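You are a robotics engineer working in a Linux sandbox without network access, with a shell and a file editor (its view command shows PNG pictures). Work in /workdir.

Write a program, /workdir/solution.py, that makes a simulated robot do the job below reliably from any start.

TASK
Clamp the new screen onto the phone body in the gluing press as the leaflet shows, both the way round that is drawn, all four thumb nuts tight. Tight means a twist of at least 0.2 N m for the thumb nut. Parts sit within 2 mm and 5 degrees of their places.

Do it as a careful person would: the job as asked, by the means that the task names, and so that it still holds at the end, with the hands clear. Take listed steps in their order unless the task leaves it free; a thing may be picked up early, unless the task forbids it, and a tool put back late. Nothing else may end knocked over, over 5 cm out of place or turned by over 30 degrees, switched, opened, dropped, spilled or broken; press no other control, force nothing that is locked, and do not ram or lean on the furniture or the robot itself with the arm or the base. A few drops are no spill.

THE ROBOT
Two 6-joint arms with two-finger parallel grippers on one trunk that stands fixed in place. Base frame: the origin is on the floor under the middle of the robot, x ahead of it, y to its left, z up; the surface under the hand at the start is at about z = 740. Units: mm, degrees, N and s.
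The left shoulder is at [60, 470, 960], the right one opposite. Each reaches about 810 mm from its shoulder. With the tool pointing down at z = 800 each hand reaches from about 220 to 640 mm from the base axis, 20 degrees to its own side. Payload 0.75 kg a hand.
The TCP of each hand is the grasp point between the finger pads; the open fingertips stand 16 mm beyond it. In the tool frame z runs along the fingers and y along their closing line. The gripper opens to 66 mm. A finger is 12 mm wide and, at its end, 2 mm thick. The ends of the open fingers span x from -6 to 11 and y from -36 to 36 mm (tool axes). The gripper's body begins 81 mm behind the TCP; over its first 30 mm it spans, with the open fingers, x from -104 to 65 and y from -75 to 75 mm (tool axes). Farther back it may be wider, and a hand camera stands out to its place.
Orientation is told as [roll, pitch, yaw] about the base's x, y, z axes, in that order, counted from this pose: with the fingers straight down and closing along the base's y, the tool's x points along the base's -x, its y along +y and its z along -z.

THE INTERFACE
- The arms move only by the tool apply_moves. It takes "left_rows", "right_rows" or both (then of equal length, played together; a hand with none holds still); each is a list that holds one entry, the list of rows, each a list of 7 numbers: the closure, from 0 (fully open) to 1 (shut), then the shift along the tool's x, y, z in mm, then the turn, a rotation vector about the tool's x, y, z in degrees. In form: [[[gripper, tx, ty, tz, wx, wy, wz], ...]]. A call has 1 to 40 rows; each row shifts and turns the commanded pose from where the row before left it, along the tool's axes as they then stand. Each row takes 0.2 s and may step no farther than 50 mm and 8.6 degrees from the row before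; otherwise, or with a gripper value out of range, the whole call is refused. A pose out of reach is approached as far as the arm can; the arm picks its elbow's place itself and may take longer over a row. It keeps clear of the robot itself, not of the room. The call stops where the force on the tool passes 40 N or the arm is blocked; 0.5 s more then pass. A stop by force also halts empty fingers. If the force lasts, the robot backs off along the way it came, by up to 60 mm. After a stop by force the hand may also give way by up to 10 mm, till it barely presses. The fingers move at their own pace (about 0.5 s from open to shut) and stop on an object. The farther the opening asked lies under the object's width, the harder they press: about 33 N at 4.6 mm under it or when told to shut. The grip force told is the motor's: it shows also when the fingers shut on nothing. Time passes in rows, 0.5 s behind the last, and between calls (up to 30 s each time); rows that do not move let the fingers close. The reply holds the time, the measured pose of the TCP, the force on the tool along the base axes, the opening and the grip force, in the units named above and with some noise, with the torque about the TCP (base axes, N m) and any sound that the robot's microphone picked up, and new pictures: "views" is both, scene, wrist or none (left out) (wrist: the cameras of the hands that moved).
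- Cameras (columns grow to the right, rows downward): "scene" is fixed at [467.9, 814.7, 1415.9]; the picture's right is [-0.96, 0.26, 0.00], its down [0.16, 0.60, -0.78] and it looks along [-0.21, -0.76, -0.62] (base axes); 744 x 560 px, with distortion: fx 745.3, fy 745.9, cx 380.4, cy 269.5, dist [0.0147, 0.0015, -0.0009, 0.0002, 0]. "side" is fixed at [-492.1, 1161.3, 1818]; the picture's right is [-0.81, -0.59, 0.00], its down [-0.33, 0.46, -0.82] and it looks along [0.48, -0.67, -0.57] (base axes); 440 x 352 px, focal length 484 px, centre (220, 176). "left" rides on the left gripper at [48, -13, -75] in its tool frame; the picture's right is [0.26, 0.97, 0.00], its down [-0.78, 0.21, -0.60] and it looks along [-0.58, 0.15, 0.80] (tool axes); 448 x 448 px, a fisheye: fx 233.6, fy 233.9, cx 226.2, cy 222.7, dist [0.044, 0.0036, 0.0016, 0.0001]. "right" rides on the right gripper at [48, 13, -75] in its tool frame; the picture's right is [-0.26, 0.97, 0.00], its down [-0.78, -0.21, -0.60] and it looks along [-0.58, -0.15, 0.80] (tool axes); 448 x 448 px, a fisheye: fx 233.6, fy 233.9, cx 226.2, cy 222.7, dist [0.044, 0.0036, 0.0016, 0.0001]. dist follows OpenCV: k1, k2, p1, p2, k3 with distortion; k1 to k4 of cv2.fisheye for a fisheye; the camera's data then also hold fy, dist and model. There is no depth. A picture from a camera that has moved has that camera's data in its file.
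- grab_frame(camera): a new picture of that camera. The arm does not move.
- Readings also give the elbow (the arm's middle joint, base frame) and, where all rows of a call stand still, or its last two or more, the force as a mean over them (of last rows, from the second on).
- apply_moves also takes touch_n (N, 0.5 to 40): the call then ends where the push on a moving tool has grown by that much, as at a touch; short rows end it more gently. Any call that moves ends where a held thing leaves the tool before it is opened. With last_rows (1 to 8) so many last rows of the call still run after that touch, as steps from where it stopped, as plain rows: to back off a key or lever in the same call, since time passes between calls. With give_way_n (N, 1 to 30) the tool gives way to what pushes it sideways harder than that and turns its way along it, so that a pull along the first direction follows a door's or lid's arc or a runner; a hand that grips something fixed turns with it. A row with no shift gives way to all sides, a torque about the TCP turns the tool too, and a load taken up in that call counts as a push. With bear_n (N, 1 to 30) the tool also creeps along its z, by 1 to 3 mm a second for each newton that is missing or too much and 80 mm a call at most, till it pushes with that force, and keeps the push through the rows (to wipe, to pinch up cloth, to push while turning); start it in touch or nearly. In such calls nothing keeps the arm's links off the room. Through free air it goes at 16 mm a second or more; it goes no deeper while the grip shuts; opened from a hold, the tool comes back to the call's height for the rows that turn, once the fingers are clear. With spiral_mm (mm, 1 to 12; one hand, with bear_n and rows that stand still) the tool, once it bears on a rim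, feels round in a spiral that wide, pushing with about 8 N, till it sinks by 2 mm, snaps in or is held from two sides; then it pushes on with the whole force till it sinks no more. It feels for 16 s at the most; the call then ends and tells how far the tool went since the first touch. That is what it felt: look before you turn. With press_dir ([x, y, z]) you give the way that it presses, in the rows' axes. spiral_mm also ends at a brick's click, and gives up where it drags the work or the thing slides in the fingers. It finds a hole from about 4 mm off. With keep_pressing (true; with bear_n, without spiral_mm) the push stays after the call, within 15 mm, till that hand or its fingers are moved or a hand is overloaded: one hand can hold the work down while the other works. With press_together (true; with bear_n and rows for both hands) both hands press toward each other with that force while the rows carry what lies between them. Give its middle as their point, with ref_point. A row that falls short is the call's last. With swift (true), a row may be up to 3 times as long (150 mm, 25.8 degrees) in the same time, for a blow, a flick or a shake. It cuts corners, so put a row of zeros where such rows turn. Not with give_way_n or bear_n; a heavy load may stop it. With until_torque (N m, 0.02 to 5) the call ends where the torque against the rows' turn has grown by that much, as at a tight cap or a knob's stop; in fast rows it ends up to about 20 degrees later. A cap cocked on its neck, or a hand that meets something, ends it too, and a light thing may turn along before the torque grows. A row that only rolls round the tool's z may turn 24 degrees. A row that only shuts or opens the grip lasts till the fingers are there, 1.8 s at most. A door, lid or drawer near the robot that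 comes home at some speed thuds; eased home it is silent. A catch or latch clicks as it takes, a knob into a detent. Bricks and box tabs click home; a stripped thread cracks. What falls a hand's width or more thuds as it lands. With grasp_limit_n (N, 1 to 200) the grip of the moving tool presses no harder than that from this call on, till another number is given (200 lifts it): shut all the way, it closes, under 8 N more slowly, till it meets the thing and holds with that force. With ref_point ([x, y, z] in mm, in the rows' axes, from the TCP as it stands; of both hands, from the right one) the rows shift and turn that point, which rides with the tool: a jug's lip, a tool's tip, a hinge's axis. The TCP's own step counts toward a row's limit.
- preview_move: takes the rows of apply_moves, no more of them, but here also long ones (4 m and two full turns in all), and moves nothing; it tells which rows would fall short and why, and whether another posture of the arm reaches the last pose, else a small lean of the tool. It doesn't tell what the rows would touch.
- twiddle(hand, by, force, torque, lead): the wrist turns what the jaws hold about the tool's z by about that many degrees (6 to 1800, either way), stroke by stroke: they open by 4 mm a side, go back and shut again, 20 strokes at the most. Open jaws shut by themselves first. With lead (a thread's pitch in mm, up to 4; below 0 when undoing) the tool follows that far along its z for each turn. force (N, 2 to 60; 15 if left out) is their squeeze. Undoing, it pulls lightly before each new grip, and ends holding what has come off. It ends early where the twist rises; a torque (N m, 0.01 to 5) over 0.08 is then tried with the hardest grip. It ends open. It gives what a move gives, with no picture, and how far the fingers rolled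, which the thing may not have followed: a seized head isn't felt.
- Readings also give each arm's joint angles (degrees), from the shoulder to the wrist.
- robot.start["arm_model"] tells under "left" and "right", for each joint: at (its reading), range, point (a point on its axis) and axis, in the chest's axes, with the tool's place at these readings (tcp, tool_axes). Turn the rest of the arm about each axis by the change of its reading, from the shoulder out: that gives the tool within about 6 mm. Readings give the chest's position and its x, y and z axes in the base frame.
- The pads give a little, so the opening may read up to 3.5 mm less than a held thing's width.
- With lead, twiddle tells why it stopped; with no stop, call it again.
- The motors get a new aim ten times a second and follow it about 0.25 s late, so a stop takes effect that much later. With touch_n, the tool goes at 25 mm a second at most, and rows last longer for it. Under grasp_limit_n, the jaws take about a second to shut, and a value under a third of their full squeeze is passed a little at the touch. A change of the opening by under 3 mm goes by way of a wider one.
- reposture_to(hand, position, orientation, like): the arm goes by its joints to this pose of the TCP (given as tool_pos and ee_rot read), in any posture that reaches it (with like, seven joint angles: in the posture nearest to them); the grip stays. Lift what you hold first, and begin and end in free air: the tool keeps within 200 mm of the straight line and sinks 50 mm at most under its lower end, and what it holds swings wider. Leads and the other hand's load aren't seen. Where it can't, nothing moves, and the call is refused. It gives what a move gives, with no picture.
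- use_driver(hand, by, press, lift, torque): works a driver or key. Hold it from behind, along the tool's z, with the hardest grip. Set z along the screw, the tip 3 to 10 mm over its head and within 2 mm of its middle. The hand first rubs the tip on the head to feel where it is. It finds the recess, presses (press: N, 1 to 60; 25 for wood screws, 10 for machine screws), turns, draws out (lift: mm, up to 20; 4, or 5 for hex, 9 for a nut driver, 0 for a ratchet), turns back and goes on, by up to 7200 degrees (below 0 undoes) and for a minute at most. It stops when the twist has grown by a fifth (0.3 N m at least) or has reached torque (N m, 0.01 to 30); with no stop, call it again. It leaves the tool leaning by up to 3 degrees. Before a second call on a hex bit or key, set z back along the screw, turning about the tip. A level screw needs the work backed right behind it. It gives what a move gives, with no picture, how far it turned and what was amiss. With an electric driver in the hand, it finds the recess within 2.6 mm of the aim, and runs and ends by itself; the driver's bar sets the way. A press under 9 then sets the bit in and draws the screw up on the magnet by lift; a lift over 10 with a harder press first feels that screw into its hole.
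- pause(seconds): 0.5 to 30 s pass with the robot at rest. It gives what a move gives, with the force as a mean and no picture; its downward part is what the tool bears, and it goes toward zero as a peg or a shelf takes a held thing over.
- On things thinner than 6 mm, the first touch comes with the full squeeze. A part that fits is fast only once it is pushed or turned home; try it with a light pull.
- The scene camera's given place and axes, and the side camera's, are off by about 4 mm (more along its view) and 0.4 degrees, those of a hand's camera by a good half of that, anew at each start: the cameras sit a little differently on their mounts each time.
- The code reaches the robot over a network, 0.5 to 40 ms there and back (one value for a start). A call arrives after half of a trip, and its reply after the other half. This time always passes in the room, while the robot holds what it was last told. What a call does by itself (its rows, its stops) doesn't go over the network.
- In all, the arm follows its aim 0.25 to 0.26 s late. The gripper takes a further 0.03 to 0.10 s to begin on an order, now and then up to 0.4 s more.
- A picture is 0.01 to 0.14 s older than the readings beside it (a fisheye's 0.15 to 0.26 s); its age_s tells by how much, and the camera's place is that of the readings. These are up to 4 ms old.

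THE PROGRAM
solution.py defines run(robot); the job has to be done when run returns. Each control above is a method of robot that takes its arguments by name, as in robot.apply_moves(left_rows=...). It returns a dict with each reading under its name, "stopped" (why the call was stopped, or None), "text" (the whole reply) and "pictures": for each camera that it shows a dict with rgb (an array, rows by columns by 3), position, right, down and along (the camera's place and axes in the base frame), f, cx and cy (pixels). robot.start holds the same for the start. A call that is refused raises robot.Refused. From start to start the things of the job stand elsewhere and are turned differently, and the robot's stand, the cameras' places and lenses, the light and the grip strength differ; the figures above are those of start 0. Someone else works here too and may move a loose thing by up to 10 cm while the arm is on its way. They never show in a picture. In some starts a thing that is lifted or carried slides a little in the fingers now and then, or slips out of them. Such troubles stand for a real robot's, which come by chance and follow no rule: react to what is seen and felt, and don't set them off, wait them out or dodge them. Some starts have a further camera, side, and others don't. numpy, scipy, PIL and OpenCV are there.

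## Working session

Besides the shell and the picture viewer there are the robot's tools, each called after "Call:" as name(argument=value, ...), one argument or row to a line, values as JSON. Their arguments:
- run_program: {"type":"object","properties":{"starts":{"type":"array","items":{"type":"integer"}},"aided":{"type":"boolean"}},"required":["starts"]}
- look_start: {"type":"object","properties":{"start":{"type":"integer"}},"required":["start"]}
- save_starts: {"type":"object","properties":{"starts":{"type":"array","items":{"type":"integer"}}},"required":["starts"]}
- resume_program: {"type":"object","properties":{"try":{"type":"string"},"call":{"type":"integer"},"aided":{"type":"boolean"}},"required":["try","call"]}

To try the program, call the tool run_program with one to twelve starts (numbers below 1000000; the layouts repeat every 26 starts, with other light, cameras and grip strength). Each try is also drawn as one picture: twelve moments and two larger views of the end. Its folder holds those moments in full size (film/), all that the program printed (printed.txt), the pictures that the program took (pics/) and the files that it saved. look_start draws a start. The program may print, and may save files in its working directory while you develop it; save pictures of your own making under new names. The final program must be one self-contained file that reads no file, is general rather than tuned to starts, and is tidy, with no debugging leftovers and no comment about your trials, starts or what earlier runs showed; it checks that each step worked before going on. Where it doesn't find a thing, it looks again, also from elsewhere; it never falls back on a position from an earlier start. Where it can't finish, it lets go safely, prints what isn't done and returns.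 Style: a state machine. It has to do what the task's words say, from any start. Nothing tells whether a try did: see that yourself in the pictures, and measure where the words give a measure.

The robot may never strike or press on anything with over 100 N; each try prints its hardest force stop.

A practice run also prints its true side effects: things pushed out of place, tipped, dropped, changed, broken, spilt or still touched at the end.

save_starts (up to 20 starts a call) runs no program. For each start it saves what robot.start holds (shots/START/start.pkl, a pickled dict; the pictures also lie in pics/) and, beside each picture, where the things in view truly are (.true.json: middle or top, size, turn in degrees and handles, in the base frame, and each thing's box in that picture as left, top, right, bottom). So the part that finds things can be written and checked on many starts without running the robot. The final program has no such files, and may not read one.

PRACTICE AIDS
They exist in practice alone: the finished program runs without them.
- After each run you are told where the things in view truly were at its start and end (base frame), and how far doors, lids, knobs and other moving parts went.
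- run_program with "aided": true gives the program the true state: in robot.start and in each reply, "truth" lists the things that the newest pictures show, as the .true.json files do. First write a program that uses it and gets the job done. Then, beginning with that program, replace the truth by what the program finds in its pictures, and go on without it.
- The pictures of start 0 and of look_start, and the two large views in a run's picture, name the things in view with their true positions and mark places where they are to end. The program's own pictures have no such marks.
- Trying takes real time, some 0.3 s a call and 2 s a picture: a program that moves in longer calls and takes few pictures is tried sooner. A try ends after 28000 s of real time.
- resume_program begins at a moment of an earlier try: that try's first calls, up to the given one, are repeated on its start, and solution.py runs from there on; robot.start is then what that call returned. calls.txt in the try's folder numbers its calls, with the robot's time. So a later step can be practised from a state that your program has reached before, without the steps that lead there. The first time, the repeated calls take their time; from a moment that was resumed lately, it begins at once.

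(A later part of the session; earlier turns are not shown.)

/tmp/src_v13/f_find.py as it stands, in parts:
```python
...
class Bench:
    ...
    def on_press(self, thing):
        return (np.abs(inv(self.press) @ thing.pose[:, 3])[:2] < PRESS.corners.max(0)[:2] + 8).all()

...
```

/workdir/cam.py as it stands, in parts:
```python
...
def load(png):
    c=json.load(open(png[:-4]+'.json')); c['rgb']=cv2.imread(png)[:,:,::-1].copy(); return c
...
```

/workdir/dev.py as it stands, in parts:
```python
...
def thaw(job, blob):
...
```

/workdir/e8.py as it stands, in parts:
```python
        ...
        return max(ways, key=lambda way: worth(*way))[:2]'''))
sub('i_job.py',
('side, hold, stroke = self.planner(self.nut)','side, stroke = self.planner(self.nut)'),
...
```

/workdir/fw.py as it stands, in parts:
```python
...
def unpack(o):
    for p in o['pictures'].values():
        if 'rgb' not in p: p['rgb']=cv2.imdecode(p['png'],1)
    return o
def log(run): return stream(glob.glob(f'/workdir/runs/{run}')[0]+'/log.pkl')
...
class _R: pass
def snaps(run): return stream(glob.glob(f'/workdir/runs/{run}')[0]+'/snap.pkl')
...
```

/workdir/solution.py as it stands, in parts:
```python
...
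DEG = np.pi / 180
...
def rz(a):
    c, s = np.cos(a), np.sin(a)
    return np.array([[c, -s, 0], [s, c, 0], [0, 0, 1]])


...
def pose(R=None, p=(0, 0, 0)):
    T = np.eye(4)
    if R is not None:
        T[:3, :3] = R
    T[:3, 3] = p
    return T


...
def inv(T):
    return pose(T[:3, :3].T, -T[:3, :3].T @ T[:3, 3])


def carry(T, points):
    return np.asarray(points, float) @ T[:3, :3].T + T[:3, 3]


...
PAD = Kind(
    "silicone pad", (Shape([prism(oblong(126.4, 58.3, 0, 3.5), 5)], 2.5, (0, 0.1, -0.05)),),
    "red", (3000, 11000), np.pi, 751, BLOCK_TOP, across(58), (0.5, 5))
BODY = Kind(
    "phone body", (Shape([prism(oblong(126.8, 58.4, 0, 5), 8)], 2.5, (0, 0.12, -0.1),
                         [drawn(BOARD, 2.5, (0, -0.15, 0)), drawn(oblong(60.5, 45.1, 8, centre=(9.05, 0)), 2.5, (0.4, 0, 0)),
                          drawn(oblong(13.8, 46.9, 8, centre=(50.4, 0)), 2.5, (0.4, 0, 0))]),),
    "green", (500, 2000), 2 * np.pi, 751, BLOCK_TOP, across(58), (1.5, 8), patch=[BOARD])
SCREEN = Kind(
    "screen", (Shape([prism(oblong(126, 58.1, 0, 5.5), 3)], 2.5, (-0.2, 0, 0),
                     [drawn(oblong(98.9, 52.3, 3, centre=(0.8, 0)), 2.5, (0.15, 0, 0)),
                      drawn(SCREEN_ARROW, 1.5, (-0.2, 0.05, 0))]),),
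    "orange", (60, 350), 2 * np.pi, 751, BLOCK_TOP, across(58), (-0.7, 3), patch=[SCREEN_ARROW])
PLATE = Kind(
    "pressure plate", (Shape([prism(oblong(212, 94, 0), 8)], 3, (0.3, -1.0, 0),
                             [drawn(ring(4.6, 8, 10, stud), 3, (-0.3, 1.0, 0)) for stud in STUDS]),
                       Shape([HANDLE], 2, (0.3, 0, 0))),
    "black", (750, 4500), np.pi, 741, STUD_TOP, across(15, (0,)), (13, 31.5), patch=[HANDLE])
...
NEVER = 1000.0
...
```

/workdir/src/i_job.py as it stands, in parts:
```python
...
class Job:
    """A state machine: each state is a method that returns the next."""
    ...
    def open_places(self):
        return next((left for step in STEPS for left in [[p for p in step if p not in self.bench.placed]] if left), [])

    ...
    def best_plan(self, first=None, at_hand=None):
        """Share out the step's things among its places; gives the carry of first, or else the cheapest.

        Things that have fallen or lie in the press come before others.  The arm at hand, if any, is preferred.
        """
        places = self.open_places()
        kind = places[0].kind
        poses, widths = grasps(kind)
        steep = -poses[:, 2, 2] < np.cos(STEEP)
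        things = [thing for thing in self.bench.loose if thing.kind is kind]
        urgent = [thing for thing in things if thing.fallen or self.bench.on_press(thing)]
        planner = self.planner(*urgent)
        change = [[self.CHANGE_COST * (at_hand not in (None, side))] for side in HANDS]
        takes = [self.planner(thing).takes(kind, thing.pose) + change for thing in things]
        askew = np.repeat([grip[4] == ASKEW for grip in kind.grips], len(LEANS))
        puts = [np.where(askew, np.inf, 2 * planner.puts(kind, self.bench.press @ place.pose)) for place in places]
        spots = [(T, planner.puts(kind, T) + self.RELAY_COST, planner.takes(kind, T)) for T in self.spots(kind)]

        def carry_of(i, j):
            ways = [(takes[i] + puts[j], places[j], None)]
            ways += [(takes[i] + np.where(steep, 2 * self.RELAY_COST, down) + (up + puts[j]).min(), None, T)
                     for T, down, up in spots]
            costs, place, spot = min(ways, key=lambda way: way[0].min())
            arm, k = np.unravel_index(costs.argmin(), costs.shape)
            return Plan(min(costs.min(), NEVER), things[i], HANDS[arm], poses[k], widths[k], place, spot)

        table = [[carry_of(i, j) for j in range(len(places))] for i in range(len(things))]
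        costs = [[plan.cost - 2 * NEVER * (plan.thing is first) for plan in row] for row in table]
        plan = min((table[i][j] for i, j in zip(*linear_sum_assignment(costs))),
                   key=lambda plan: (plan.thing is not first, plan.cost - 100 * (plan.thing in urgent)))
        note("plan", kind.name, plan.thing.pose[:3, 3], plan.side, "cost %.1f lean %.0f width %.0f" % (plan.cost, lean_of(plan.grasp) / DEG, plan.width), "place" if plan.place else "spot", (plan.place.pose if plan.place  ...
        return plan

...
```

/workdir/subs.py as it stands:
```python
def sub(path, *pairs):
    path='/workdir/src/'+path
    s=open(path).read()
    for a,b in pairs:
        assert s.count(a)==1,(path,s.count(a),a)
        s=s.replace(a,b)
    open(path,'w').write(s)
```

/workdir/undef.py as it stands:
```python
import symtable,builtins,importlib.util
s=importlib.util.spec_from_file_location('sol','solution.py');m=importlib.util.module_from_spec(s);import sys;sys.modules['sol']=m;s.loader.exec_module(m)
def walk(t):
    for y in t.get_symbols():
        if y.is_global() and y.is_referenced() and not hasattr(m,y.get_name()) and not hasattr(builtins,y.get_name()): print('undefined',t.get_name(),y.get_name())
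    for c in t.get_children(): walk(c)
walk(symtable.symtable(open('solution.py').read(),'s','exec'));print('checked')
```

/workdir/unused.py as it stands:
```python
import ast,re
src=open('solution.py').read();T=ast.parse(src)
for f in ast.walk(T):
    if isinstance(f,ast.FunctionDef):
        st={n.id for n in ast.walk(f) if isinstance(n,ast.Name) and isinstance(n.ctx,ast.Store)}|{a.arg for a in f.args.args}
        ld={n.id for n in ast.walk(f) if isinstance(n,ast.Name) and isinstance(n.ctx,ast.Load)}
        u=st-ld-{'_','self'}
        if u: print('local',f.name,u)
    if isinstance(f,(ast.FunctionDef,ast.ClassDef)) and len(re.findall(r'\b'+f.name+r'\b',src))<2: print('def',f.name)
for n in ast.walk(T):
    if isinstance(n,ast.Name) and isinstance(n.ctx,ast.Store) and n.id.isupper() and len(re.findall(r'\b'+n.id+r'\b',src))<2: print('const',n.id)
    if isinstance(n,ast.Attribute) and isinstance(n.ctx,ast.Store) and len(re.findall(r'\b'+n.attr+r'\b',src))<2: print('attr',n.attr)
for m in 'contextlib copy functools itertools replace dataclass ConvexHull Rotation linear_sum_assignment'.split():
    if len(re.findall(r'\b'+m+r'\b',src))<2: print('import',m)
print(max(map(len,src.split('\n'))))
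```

View /workdir/runs/031_start194/film.png

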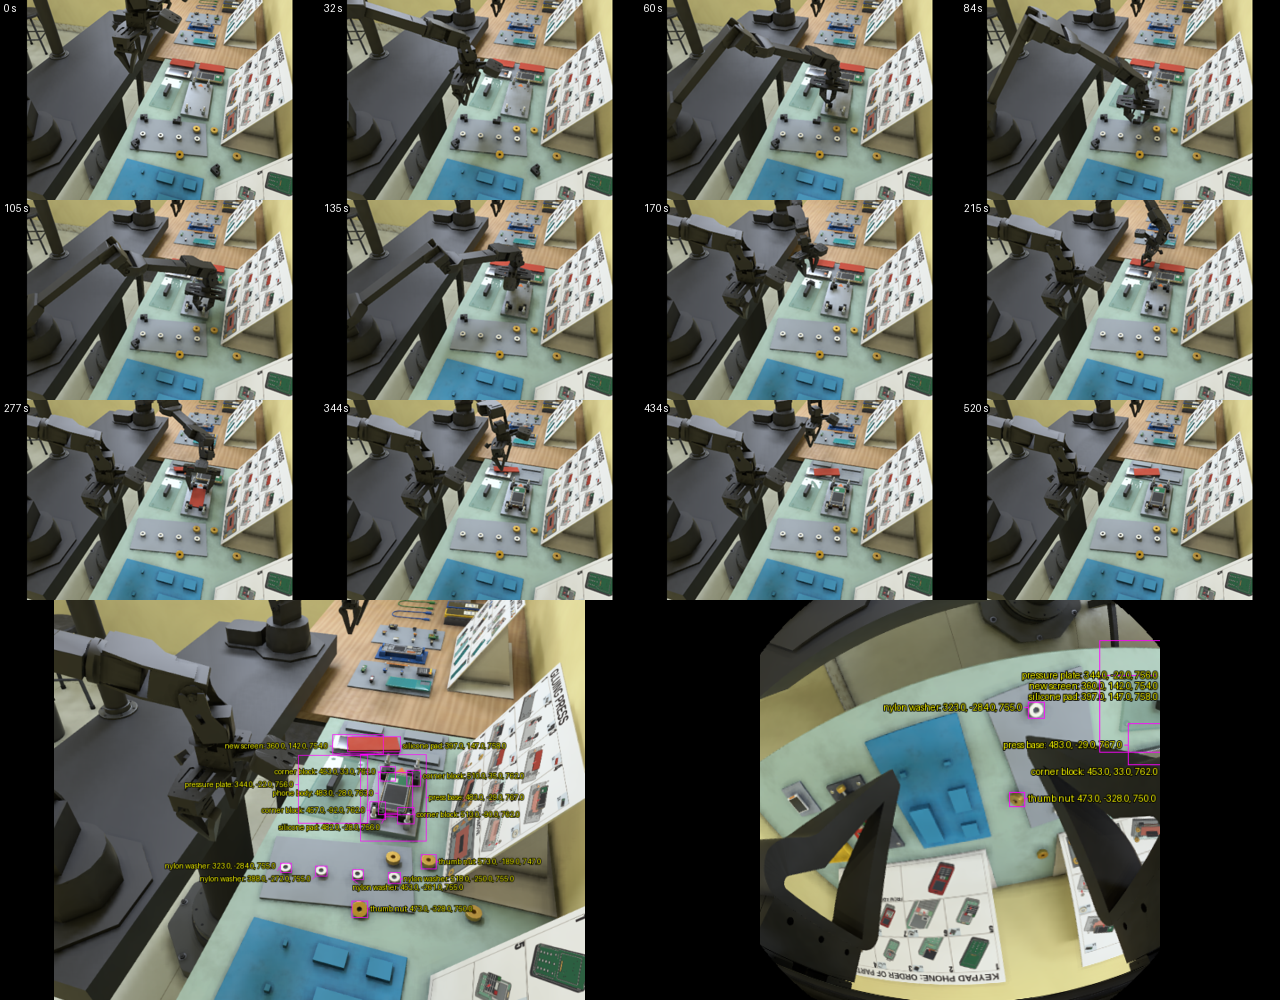

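```bash
cd /workdir; ls runs/031_start194/pics/*.png | sed 's/.*\///; s/.png//' | tr '\n' ' '; echo; cat runs/031_start194/pics/268_left.json | head -c 600; echo; python - <<'E'
import cv2,glob,json,numpy as np
fs=[f for f in sorted(glob.glob('runs/031_start194/pics/*_left.png')) if 135<=int(f.split('/')[-1][:3])<=270]
fs=fs[:48]
T=[]
for f in fs:
    im=cv2.resize(cv2.imread(f),(200,200),interpolation=cv2.INTER_AREA);cv2.putText(im,f.split('/')[-1][:3],(2,14),0,.5,(0,255,255),1);T.append(im)
T+=[T[0]*0]*(-len(T)%8)
cv2.imwrite('v/m194.png',np.vstack([np.hstack(T[i:i+8]) for i in range(0,len(T),8)]))
T=[]
for s in (163,192,193,195,196,197,198,199,200,201,202):
    f=sorted(glob.glob('runs/031_start%d/film/*.png'%s))[-1];im=cv2.imread(f);h,w=im.shape[:2]
    im=cv2.resize(im[int(.2*h):int(.85*h),int(.4*w):int(.95*w)],(400,355),interpolation=cv2.INTER_CUBIC);cv2.putText(im,str(s),(2,18),0,.7,(0,255,255),2);T.append(im)
T+=[T[0]*0]
cv2.imwrite('v/ends031.png',np.vstack([np.hstack(T[i:i+4]) for i in range(0,12,4)]))
E
```

```text
000_left 000_right 000_scene 000_side 004_left 005_left 007_left 008_left 012_right 013_right 015_right 016_right 018_right 025_right 026_right 028_right 042_right 043_right 044_right 069_right 070_right 072_right 086_right 087_right 089_right 096_right 097_right 098_right 110_right 111_right 113_right 123_right 133_left 135_left 142_left 143_left 145_left 151_left 169_left 170_left 171_left 179_left 180_left 185_left 187_left 188_left 189_left 196_left 197_left 198_left 199_left 201_left 214_left 216_left 217_left 224_left 230_left 232_left 233_left 240_left 241_left 243_left 252_left 253_left 254_left 256_left 257_left 258_left 261_right 262_right 263_right 265_left 267_left 268_left 269_left 281_left 282_left 283_left 285_left 286_left 287_left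 288_left 289_left 292_right 293_right 294_right 296_left 297_left 299_left 300_left 302_right 303_right 305_right 
{"position": [356.9, 116.1, 897.5], "right": [-0.3005, 0.9383, 0.171], "down": [0.935, 0.2545, 0.2469], "along": [0.1882, 0.2341, -0.9539], "f": 233.6, "cx": 226.2, "cy": 222.7, "fy": 233.9, "dist": [0.044, 0.0036, 0.0016, 0.0001], "model": "fisheye", "age_s": 0.178}
```

View /workdir/v/m194.png

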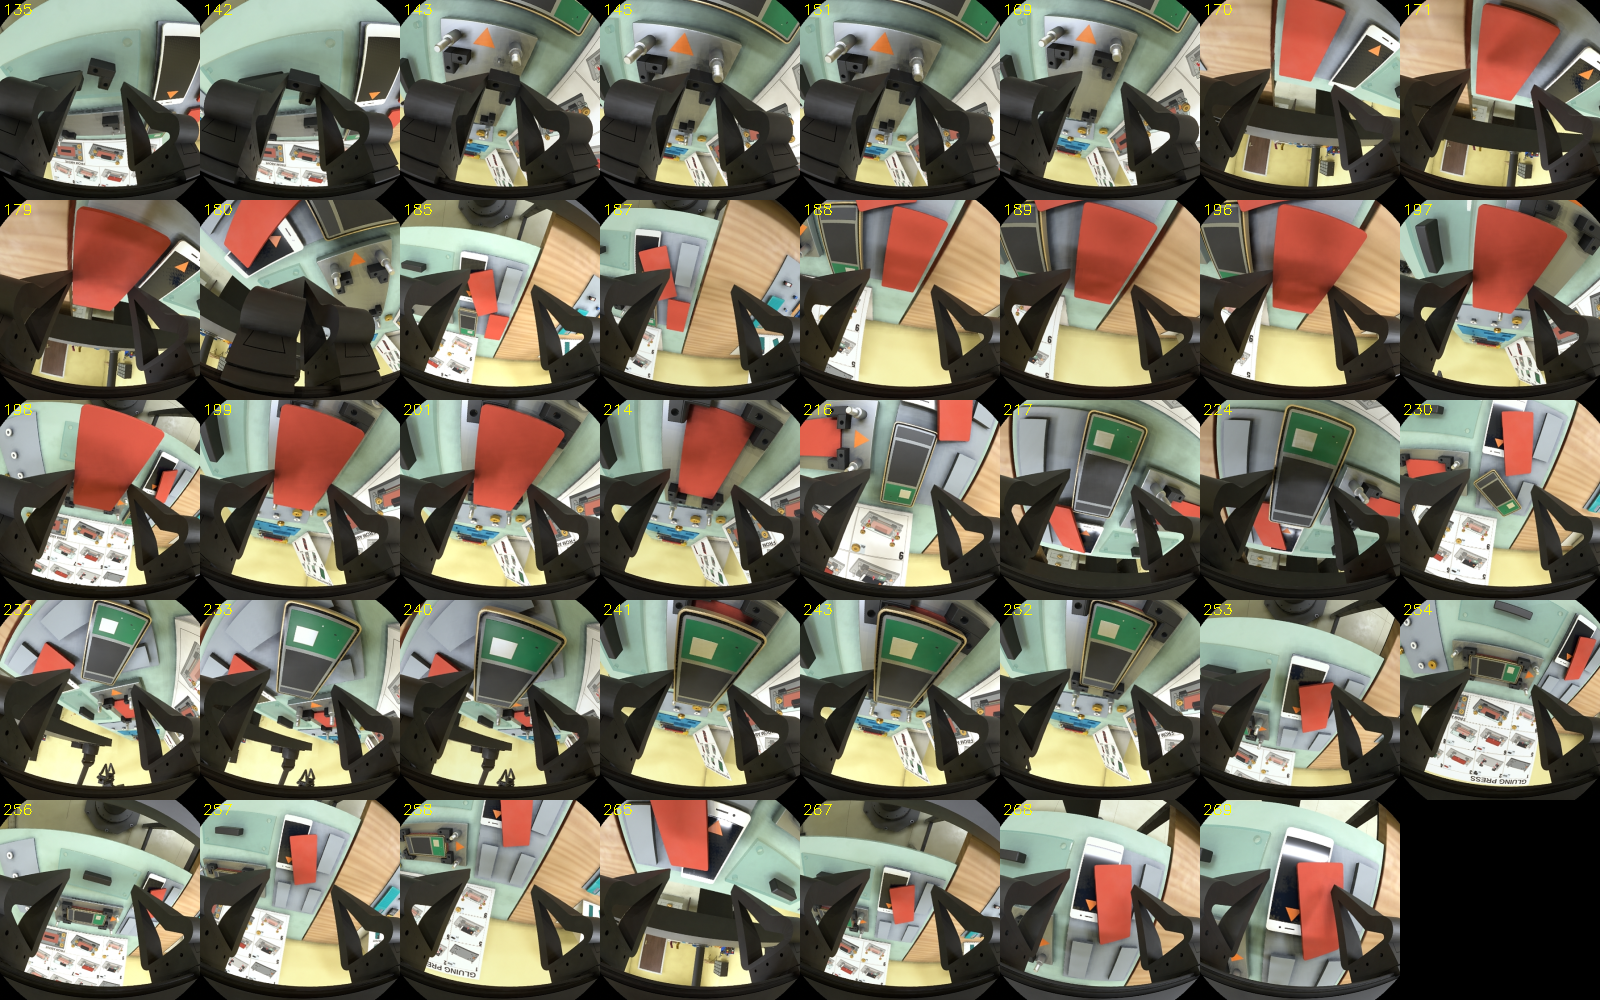

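View /workdir/v/ends031.png

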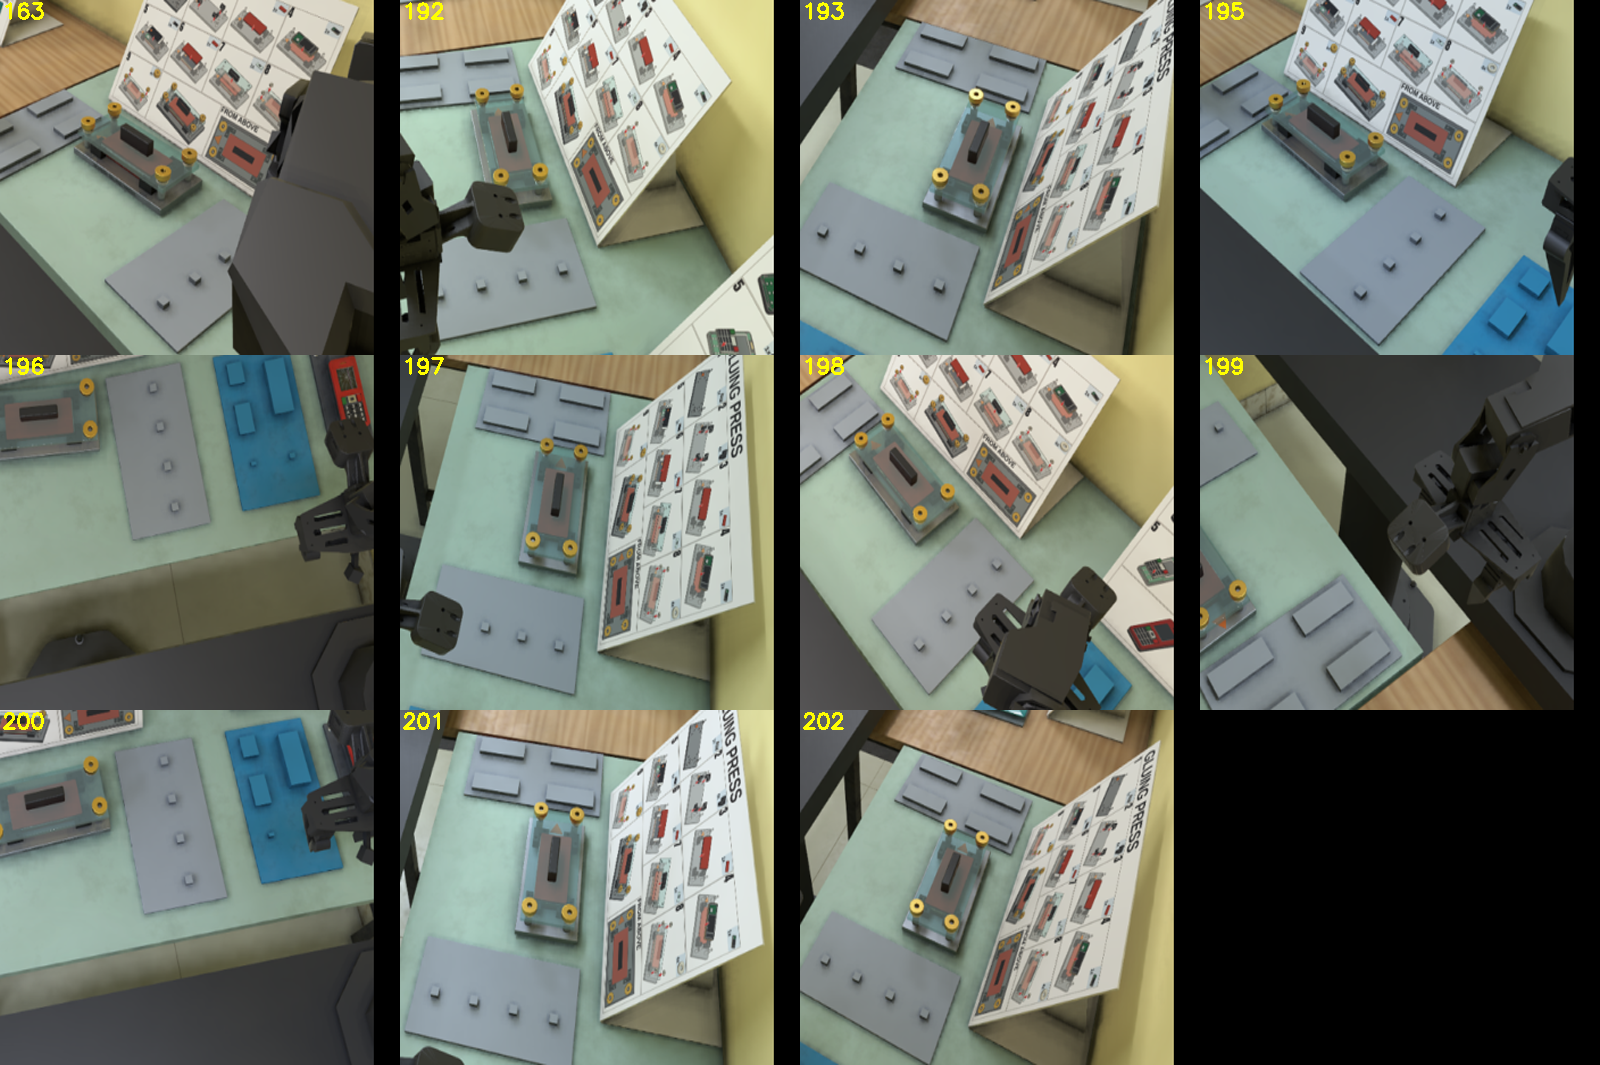

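```bash
cd /workdir; for r in 026 027 028 029 030 031; do echo -n "$r: "; for d in runs/${r}_*; do wc -l < $d/calls.txt; done | sort -n | tr '\n' ' '; echo; done; for d in runs/031_*; do echo -n "$(basename $d | cut -c10-) $(wc -l < $d/calls.txt) $(stat -c %y $d/film.png | cut -c12-16) | "; done; echo; nproc; grep -n "def gather" -A42 src/f_find.py
```

```text
026: 838 915 915 943 955 958 969 997 1008 1106 1157 1350 
027: 402 404 408 411 423 426 430 432 
028: 881 890 929 932 937 982 993 1005 1016 1045 1123 1217 
029: 276 540 857 918 945 946 986 989 1016 1044 1048 1181 
030: 896 975 984 986 1000 1025 1046 1078 1102 1193 1239 2622 
031: 263 982 995 997 1005 1044 1070 1078 1127 1212 1414 1456 
163 1414 00:00 | 192 1127 00:00 | 193 982 00:00 | 194 263 00:00 | 195 1005 00:00 | 196 1456 00:00 | 197 1212 00:00 | 198 1044 00:00 | 199 1070 00:00 | 200 1078 00:00 | 201 995 00:00 | 202 997 00:00 | 
2
244:    def gather(self, view, kinds, raised=(0,), near=None, close=False):
245-        """List the things that the view shows, if they rest on something; tells whether any was new.
246-
247-        With near, only things round that pose count; from close by, they are also sought by their edges alone.
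248-        """
249-        known, back = len(self.loose), inv(self.world.camera(view))
250-        for leaflet in self.leaflets:
251-            view = view.without(back @ leaflet.pose, [leaflet.corners], 1)
252-        fitted = [carry(t.pose, piece) for t in self.placed.values() if t.kind in {WASHER, NUT} & set(kinds)
253-                  for piece in t.kind.pieces]
254-        view = view.without(back @ self.press, fitted + STUD_ENDS * (WASHER in kinds), 1)
255-        heights = self.heights(but=[thing for thing in self.loose if thing.kind in kinds])
256-        heights[heights == STAND_TOP] = TABLE - 5
257-        for kind, by in itertools.product(kinds, raised):
258-            for find in self.find(view, kind, by, near if close else None):
259-                column, row = cells(find.thing.pose[:3, 3])
260-                under, around = (heights[max(row - r, 0):row + r + 1, max(column - r, 0):column + r + 1]
261-                                 for r in (3, int(kind.radius / CELL)))
262-                rests = np.percentile(under, 25) - 8 < find.thing.footing < (around.max() + 20 if by else np.inf)
263-                if rests and find.thing.pose[0, 3] > STAND_FRONT + 10 and (near is None or apart(find.thing.pose, near) < 160):
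264-                    self.enter(find.thing)
265-        return len(self.loose) > known
266-
267-    def enter(self, thing):
268-        """List a loose part, unless it is listed from a better picture or lies in the press."""
269-        kind, placed = thing.kind, list(self.placed.values())
270-        if any(t.kind is kind and apart(self.press @ t.pose, thing.pose) < 1.3 * kind.radius
271-               for t in placed if kind.small or t is placed[-1]):
272-            return
273-        same = [t for t in self.loose if t.kind is kind and apart(t.pose, thing.pose) < 0.5 * kind.radius + 22]
274-        thing.pose[2, 3] += max(kind.rest - 2 - thing.footing, 0)
275-        if all(t.merit < thing.merit for t in same):
276-            self.loose = [t for t in self.loose if t not in same] + [thing]
277-
278-    def on_press(self, thing):
279-        return (np.abs(inv(self.press) @ thing.pose[:, 3])[:2] < PRESS.corners.max(0)[:2] + 8).all()
280-
281-    def overlaps(self, thing):
282-        """Whether a small thing lies within a large one's outline, and so may only be a part of that."""
283-        return thing.kind.small and any((np.abs(inv(t.pose) @ thing.pose[:, 3])[:2] < t.kind.corners.max(0)[:2]).all()
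284-                                        for t in self.loose if not t.kind.small)
285-
286-    def follow(self, view, slot, kind, strays=(0, 4)):
```

```bash
cd /workdir; cat > e9.py <<'E'
exec(open('subs.py').read())
sub('f_find.py',
('''    def overlaps(self, thing):
''','''    def covers(self, thing):
        """Whether a pad lies across another flat part."""
        points = carry(thing.pose, np.outer(np.linspace(-1, 1, 5), thing.kind.corners[:, :2].max(0) @ np.eye(2, 3) * (1, 0, 0)))
        return thing.kind is PAD and any((np.abs(carry(inv(t.pose), points))[:, :2] < t.kind.corners.max(0)[:2] + 20).all(1).any()
                                         for t in self.loose if t.kind in (BODY, SCREEN, PLATE))

    def overlaps(self, thing):
'''))
sub('f_find.py',
('''        points = carry(thing.pose, np.outer(np.linspace(-1, 1, 5), thing.kind.corners[:, :2].max(0) @ np.eye(2, 3) * (1, 0, 0)))
        return thing.kind is PAD and any((np.abs(carry(inv(t.pose), points))[:, :2] < t.kind.corners.max(0)[:2] + 20).all(1).any()
                                         for t in self.loose if t.kind in (BODY, SCREEN, PLATE))
''','''        points = carry(thing.pose, np.vstack([PAD.corners, PAD.corners / 2]))
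        within = lambda t: (np.abs(carry(inv(t.pose), points))[:, :2] < t.kind.corners.max(0)[:2]).all(1).any()
        return thing.kind is PAD and any(within(t) for t in self.loose if t.kind in (BODY, SCREEN, PLATE))
'''))
sub('i_job.py',
('''        Things that have fallen or lie in the press come before others.  The arm at hand, if any, is preferred.
''','''        Things that have fallen, or lie in the press or on another part, come first.  The arm at hand, if any, is preferred.
'''),
('''if thing.fallen or self.bench.on_press(thing)]
        planner''','''if thing.fallen or self.bench.on_press(thing) or self.bench.covers(thing)]
        planner'''),
('''        costs = [[plan.cost - 2 * NEVER * (plan.thing is first) for plan in row] for row in table]
        plan = min((table[i][j] for i, j in zip(*linear_sum_assignment(costs))),
                   key=lambda plan: (plan.thing is not first, plan.cost - 100 * (plan.thing in urgent)))
''','''        rank = lambda plan: plan.cost - 2 * NEVER * (plan.thing is first) - 100 * (plan.thing in urgent)
        pairs = zip(*linear_sum_assignment([[rank(plan) for plan in row] for row in table]))
        plan = min((table[i][j] for i, j in pairs), key=rank)
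'''))
E
python e9.py; cat > t151.py <<'E'
exec(open('fw.py').read())
for r in ('030_start163','030_start161','030_start153'):
    with open(f'runs/{r}/log.pkl','rb') as f: L0=unpack(pickle.load(f))
    S=[s for s in snaps(r) if s[1]=='choose']
    seen=set()
    for s in S:
        rr=_R();rr.start=L0;J=Job(rr);thaw(J,s[2]);pl=J.open_places()
        if not pl or not any(t.kind is pl[0].kind for t in J.bench.loose): continue
        k=pl[0].kind
        if k is PAD and sum(t.kind is PAD for t in J.bench.loose)==2 and 'p' not in seen:
            seen.add('p');pads=[t for t in J.bench.loose if t.kind is PAD];scr=next(t for t in J.bench.loose if t.kind is SCREEN)
            p=J.best_plan();print(r,'as it lay',[J.bench.covers(t) for t in pads],p.thing.pose[:3,3],round(p.cost,1))
            a=min(pads,key=lambda t:t.pose[0,3])
            for dx,dy,yaw in ((39,12,17),(60,20,10),(0,0,80),(10,40,0)):
                a.pose=pose(rz(yaw*DEG),scr.pose[:3,3]+(dx,dy,4));p=J.best_plan()
                print('   across',dx,dy,yaw,J.bench.covers(a),p.thing is a,round(p.cost,1),p.side)
        elif k.name not in seen and k is not PAD:
            seen.add(k.name);p=J.best_plan();print('  ',k.name,round(p.cost,1),end=';')
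    print()
E
./build.sh; timeout 100 python t151.py; ./build.sh final; python unused.py; python undef.py | grep -v "undefined top"; diff /tmp/final_v13.py solution.py
```

```text
   corner block 4.1;030_start163 as it lay [False, False] [496.14 381.69 749.78] 0.1
   across 39 12 17 True True 0.2 left
   across 60 20 10 True True 0.1 left
   across 0 0 80 True True 0.2 left
   across 10 40 0 True True 0.1 left
   phone body 0.7;   screen 0.7;   pressure plate 0.2;   washer 3.3;   thumb nut 6.7;
   corner block 3.6;030_start161 as it lay [False, False] [497.05 324.26 751.06] 2.5
   across 39 12 17 True True 2.6 left
   across 60 20 10 True True 2.5 left
   across 0 0 80 True True 2.6 left
   across 10 40 0 True True 2.5 left
   phone body 3.0;   screen 2.5;   pressure plate 2.9;   washer 1.2;   thumb nut 3.3;
   corner block 0.5;030_start153 as it lay [False, False] [514.95 374.41 750.8 ] 0.2
   across 39 12 17 True True 0.2 left
   across 60 20 10 True True 0.2 left
   across 0 0 80 True True 0.3 left
   across 10 40 0 True True 0.2 left
   phone body 0.8;   screen 0.7;   pressure plate 0.2;   washer 3.2;   thumb nut 5.6;
def __post_init__
135
checked
1045a1046,1051
>     def covers(self, thing):
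>         """Whether a pad lies across another flat part."""
>         points = carry(thing.pose, np.vstack([PAD.corners, PAD.corners / 2]))
>         within = lambda t: (np.abs(carry(inv(t.pose), points))[:, :2] < t.kind.corners.max(0)[:2]).all(1).any()
>         return thing.kind is PAD and any(within(t) for t in self.loose if t.kind in (BODY, SCREEN, PLATE))
> 
1678c1684
<         Things that have fallen or lie in the press come before others.  The arm at hand, if any, is preferred.
---
>         Things that have fallen, or lie in the press or on another part, come first.  The arm at hand, if any, is preferred.
1685c1691
<         urgent = [thing for thing in things if thing.fallen or self.bench.on_press(thing)]
---
>         urgent = [thing for thing in things if thing.fallen or self.bench.on_press(thing) or self.bench.covers(thing)]
1702,1704c1708,1710
<         costs = [[plan.cost - 2 * NEVER * (plan.thing is first) for plan in row] for row in table]
<         plan = min((table[i][j] for i, j in zip(*linear_sum_assignment(costs))),
<                    key=lambda plan: (plan.thing is not first, plan.cost - 100 * (plan.thing in urgent)))
---
>         rank = lambda plan: plan.cost - 2 * NEVER * (plan.thing is first) - 100 * (plan.thing in urgent)
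>         pairs = zip(*linear_sum_assignment([[rank(plan) for plan in row] for row in table]))
>         plan = min((table[i][j] for i, j in pairs), key=rank)
```

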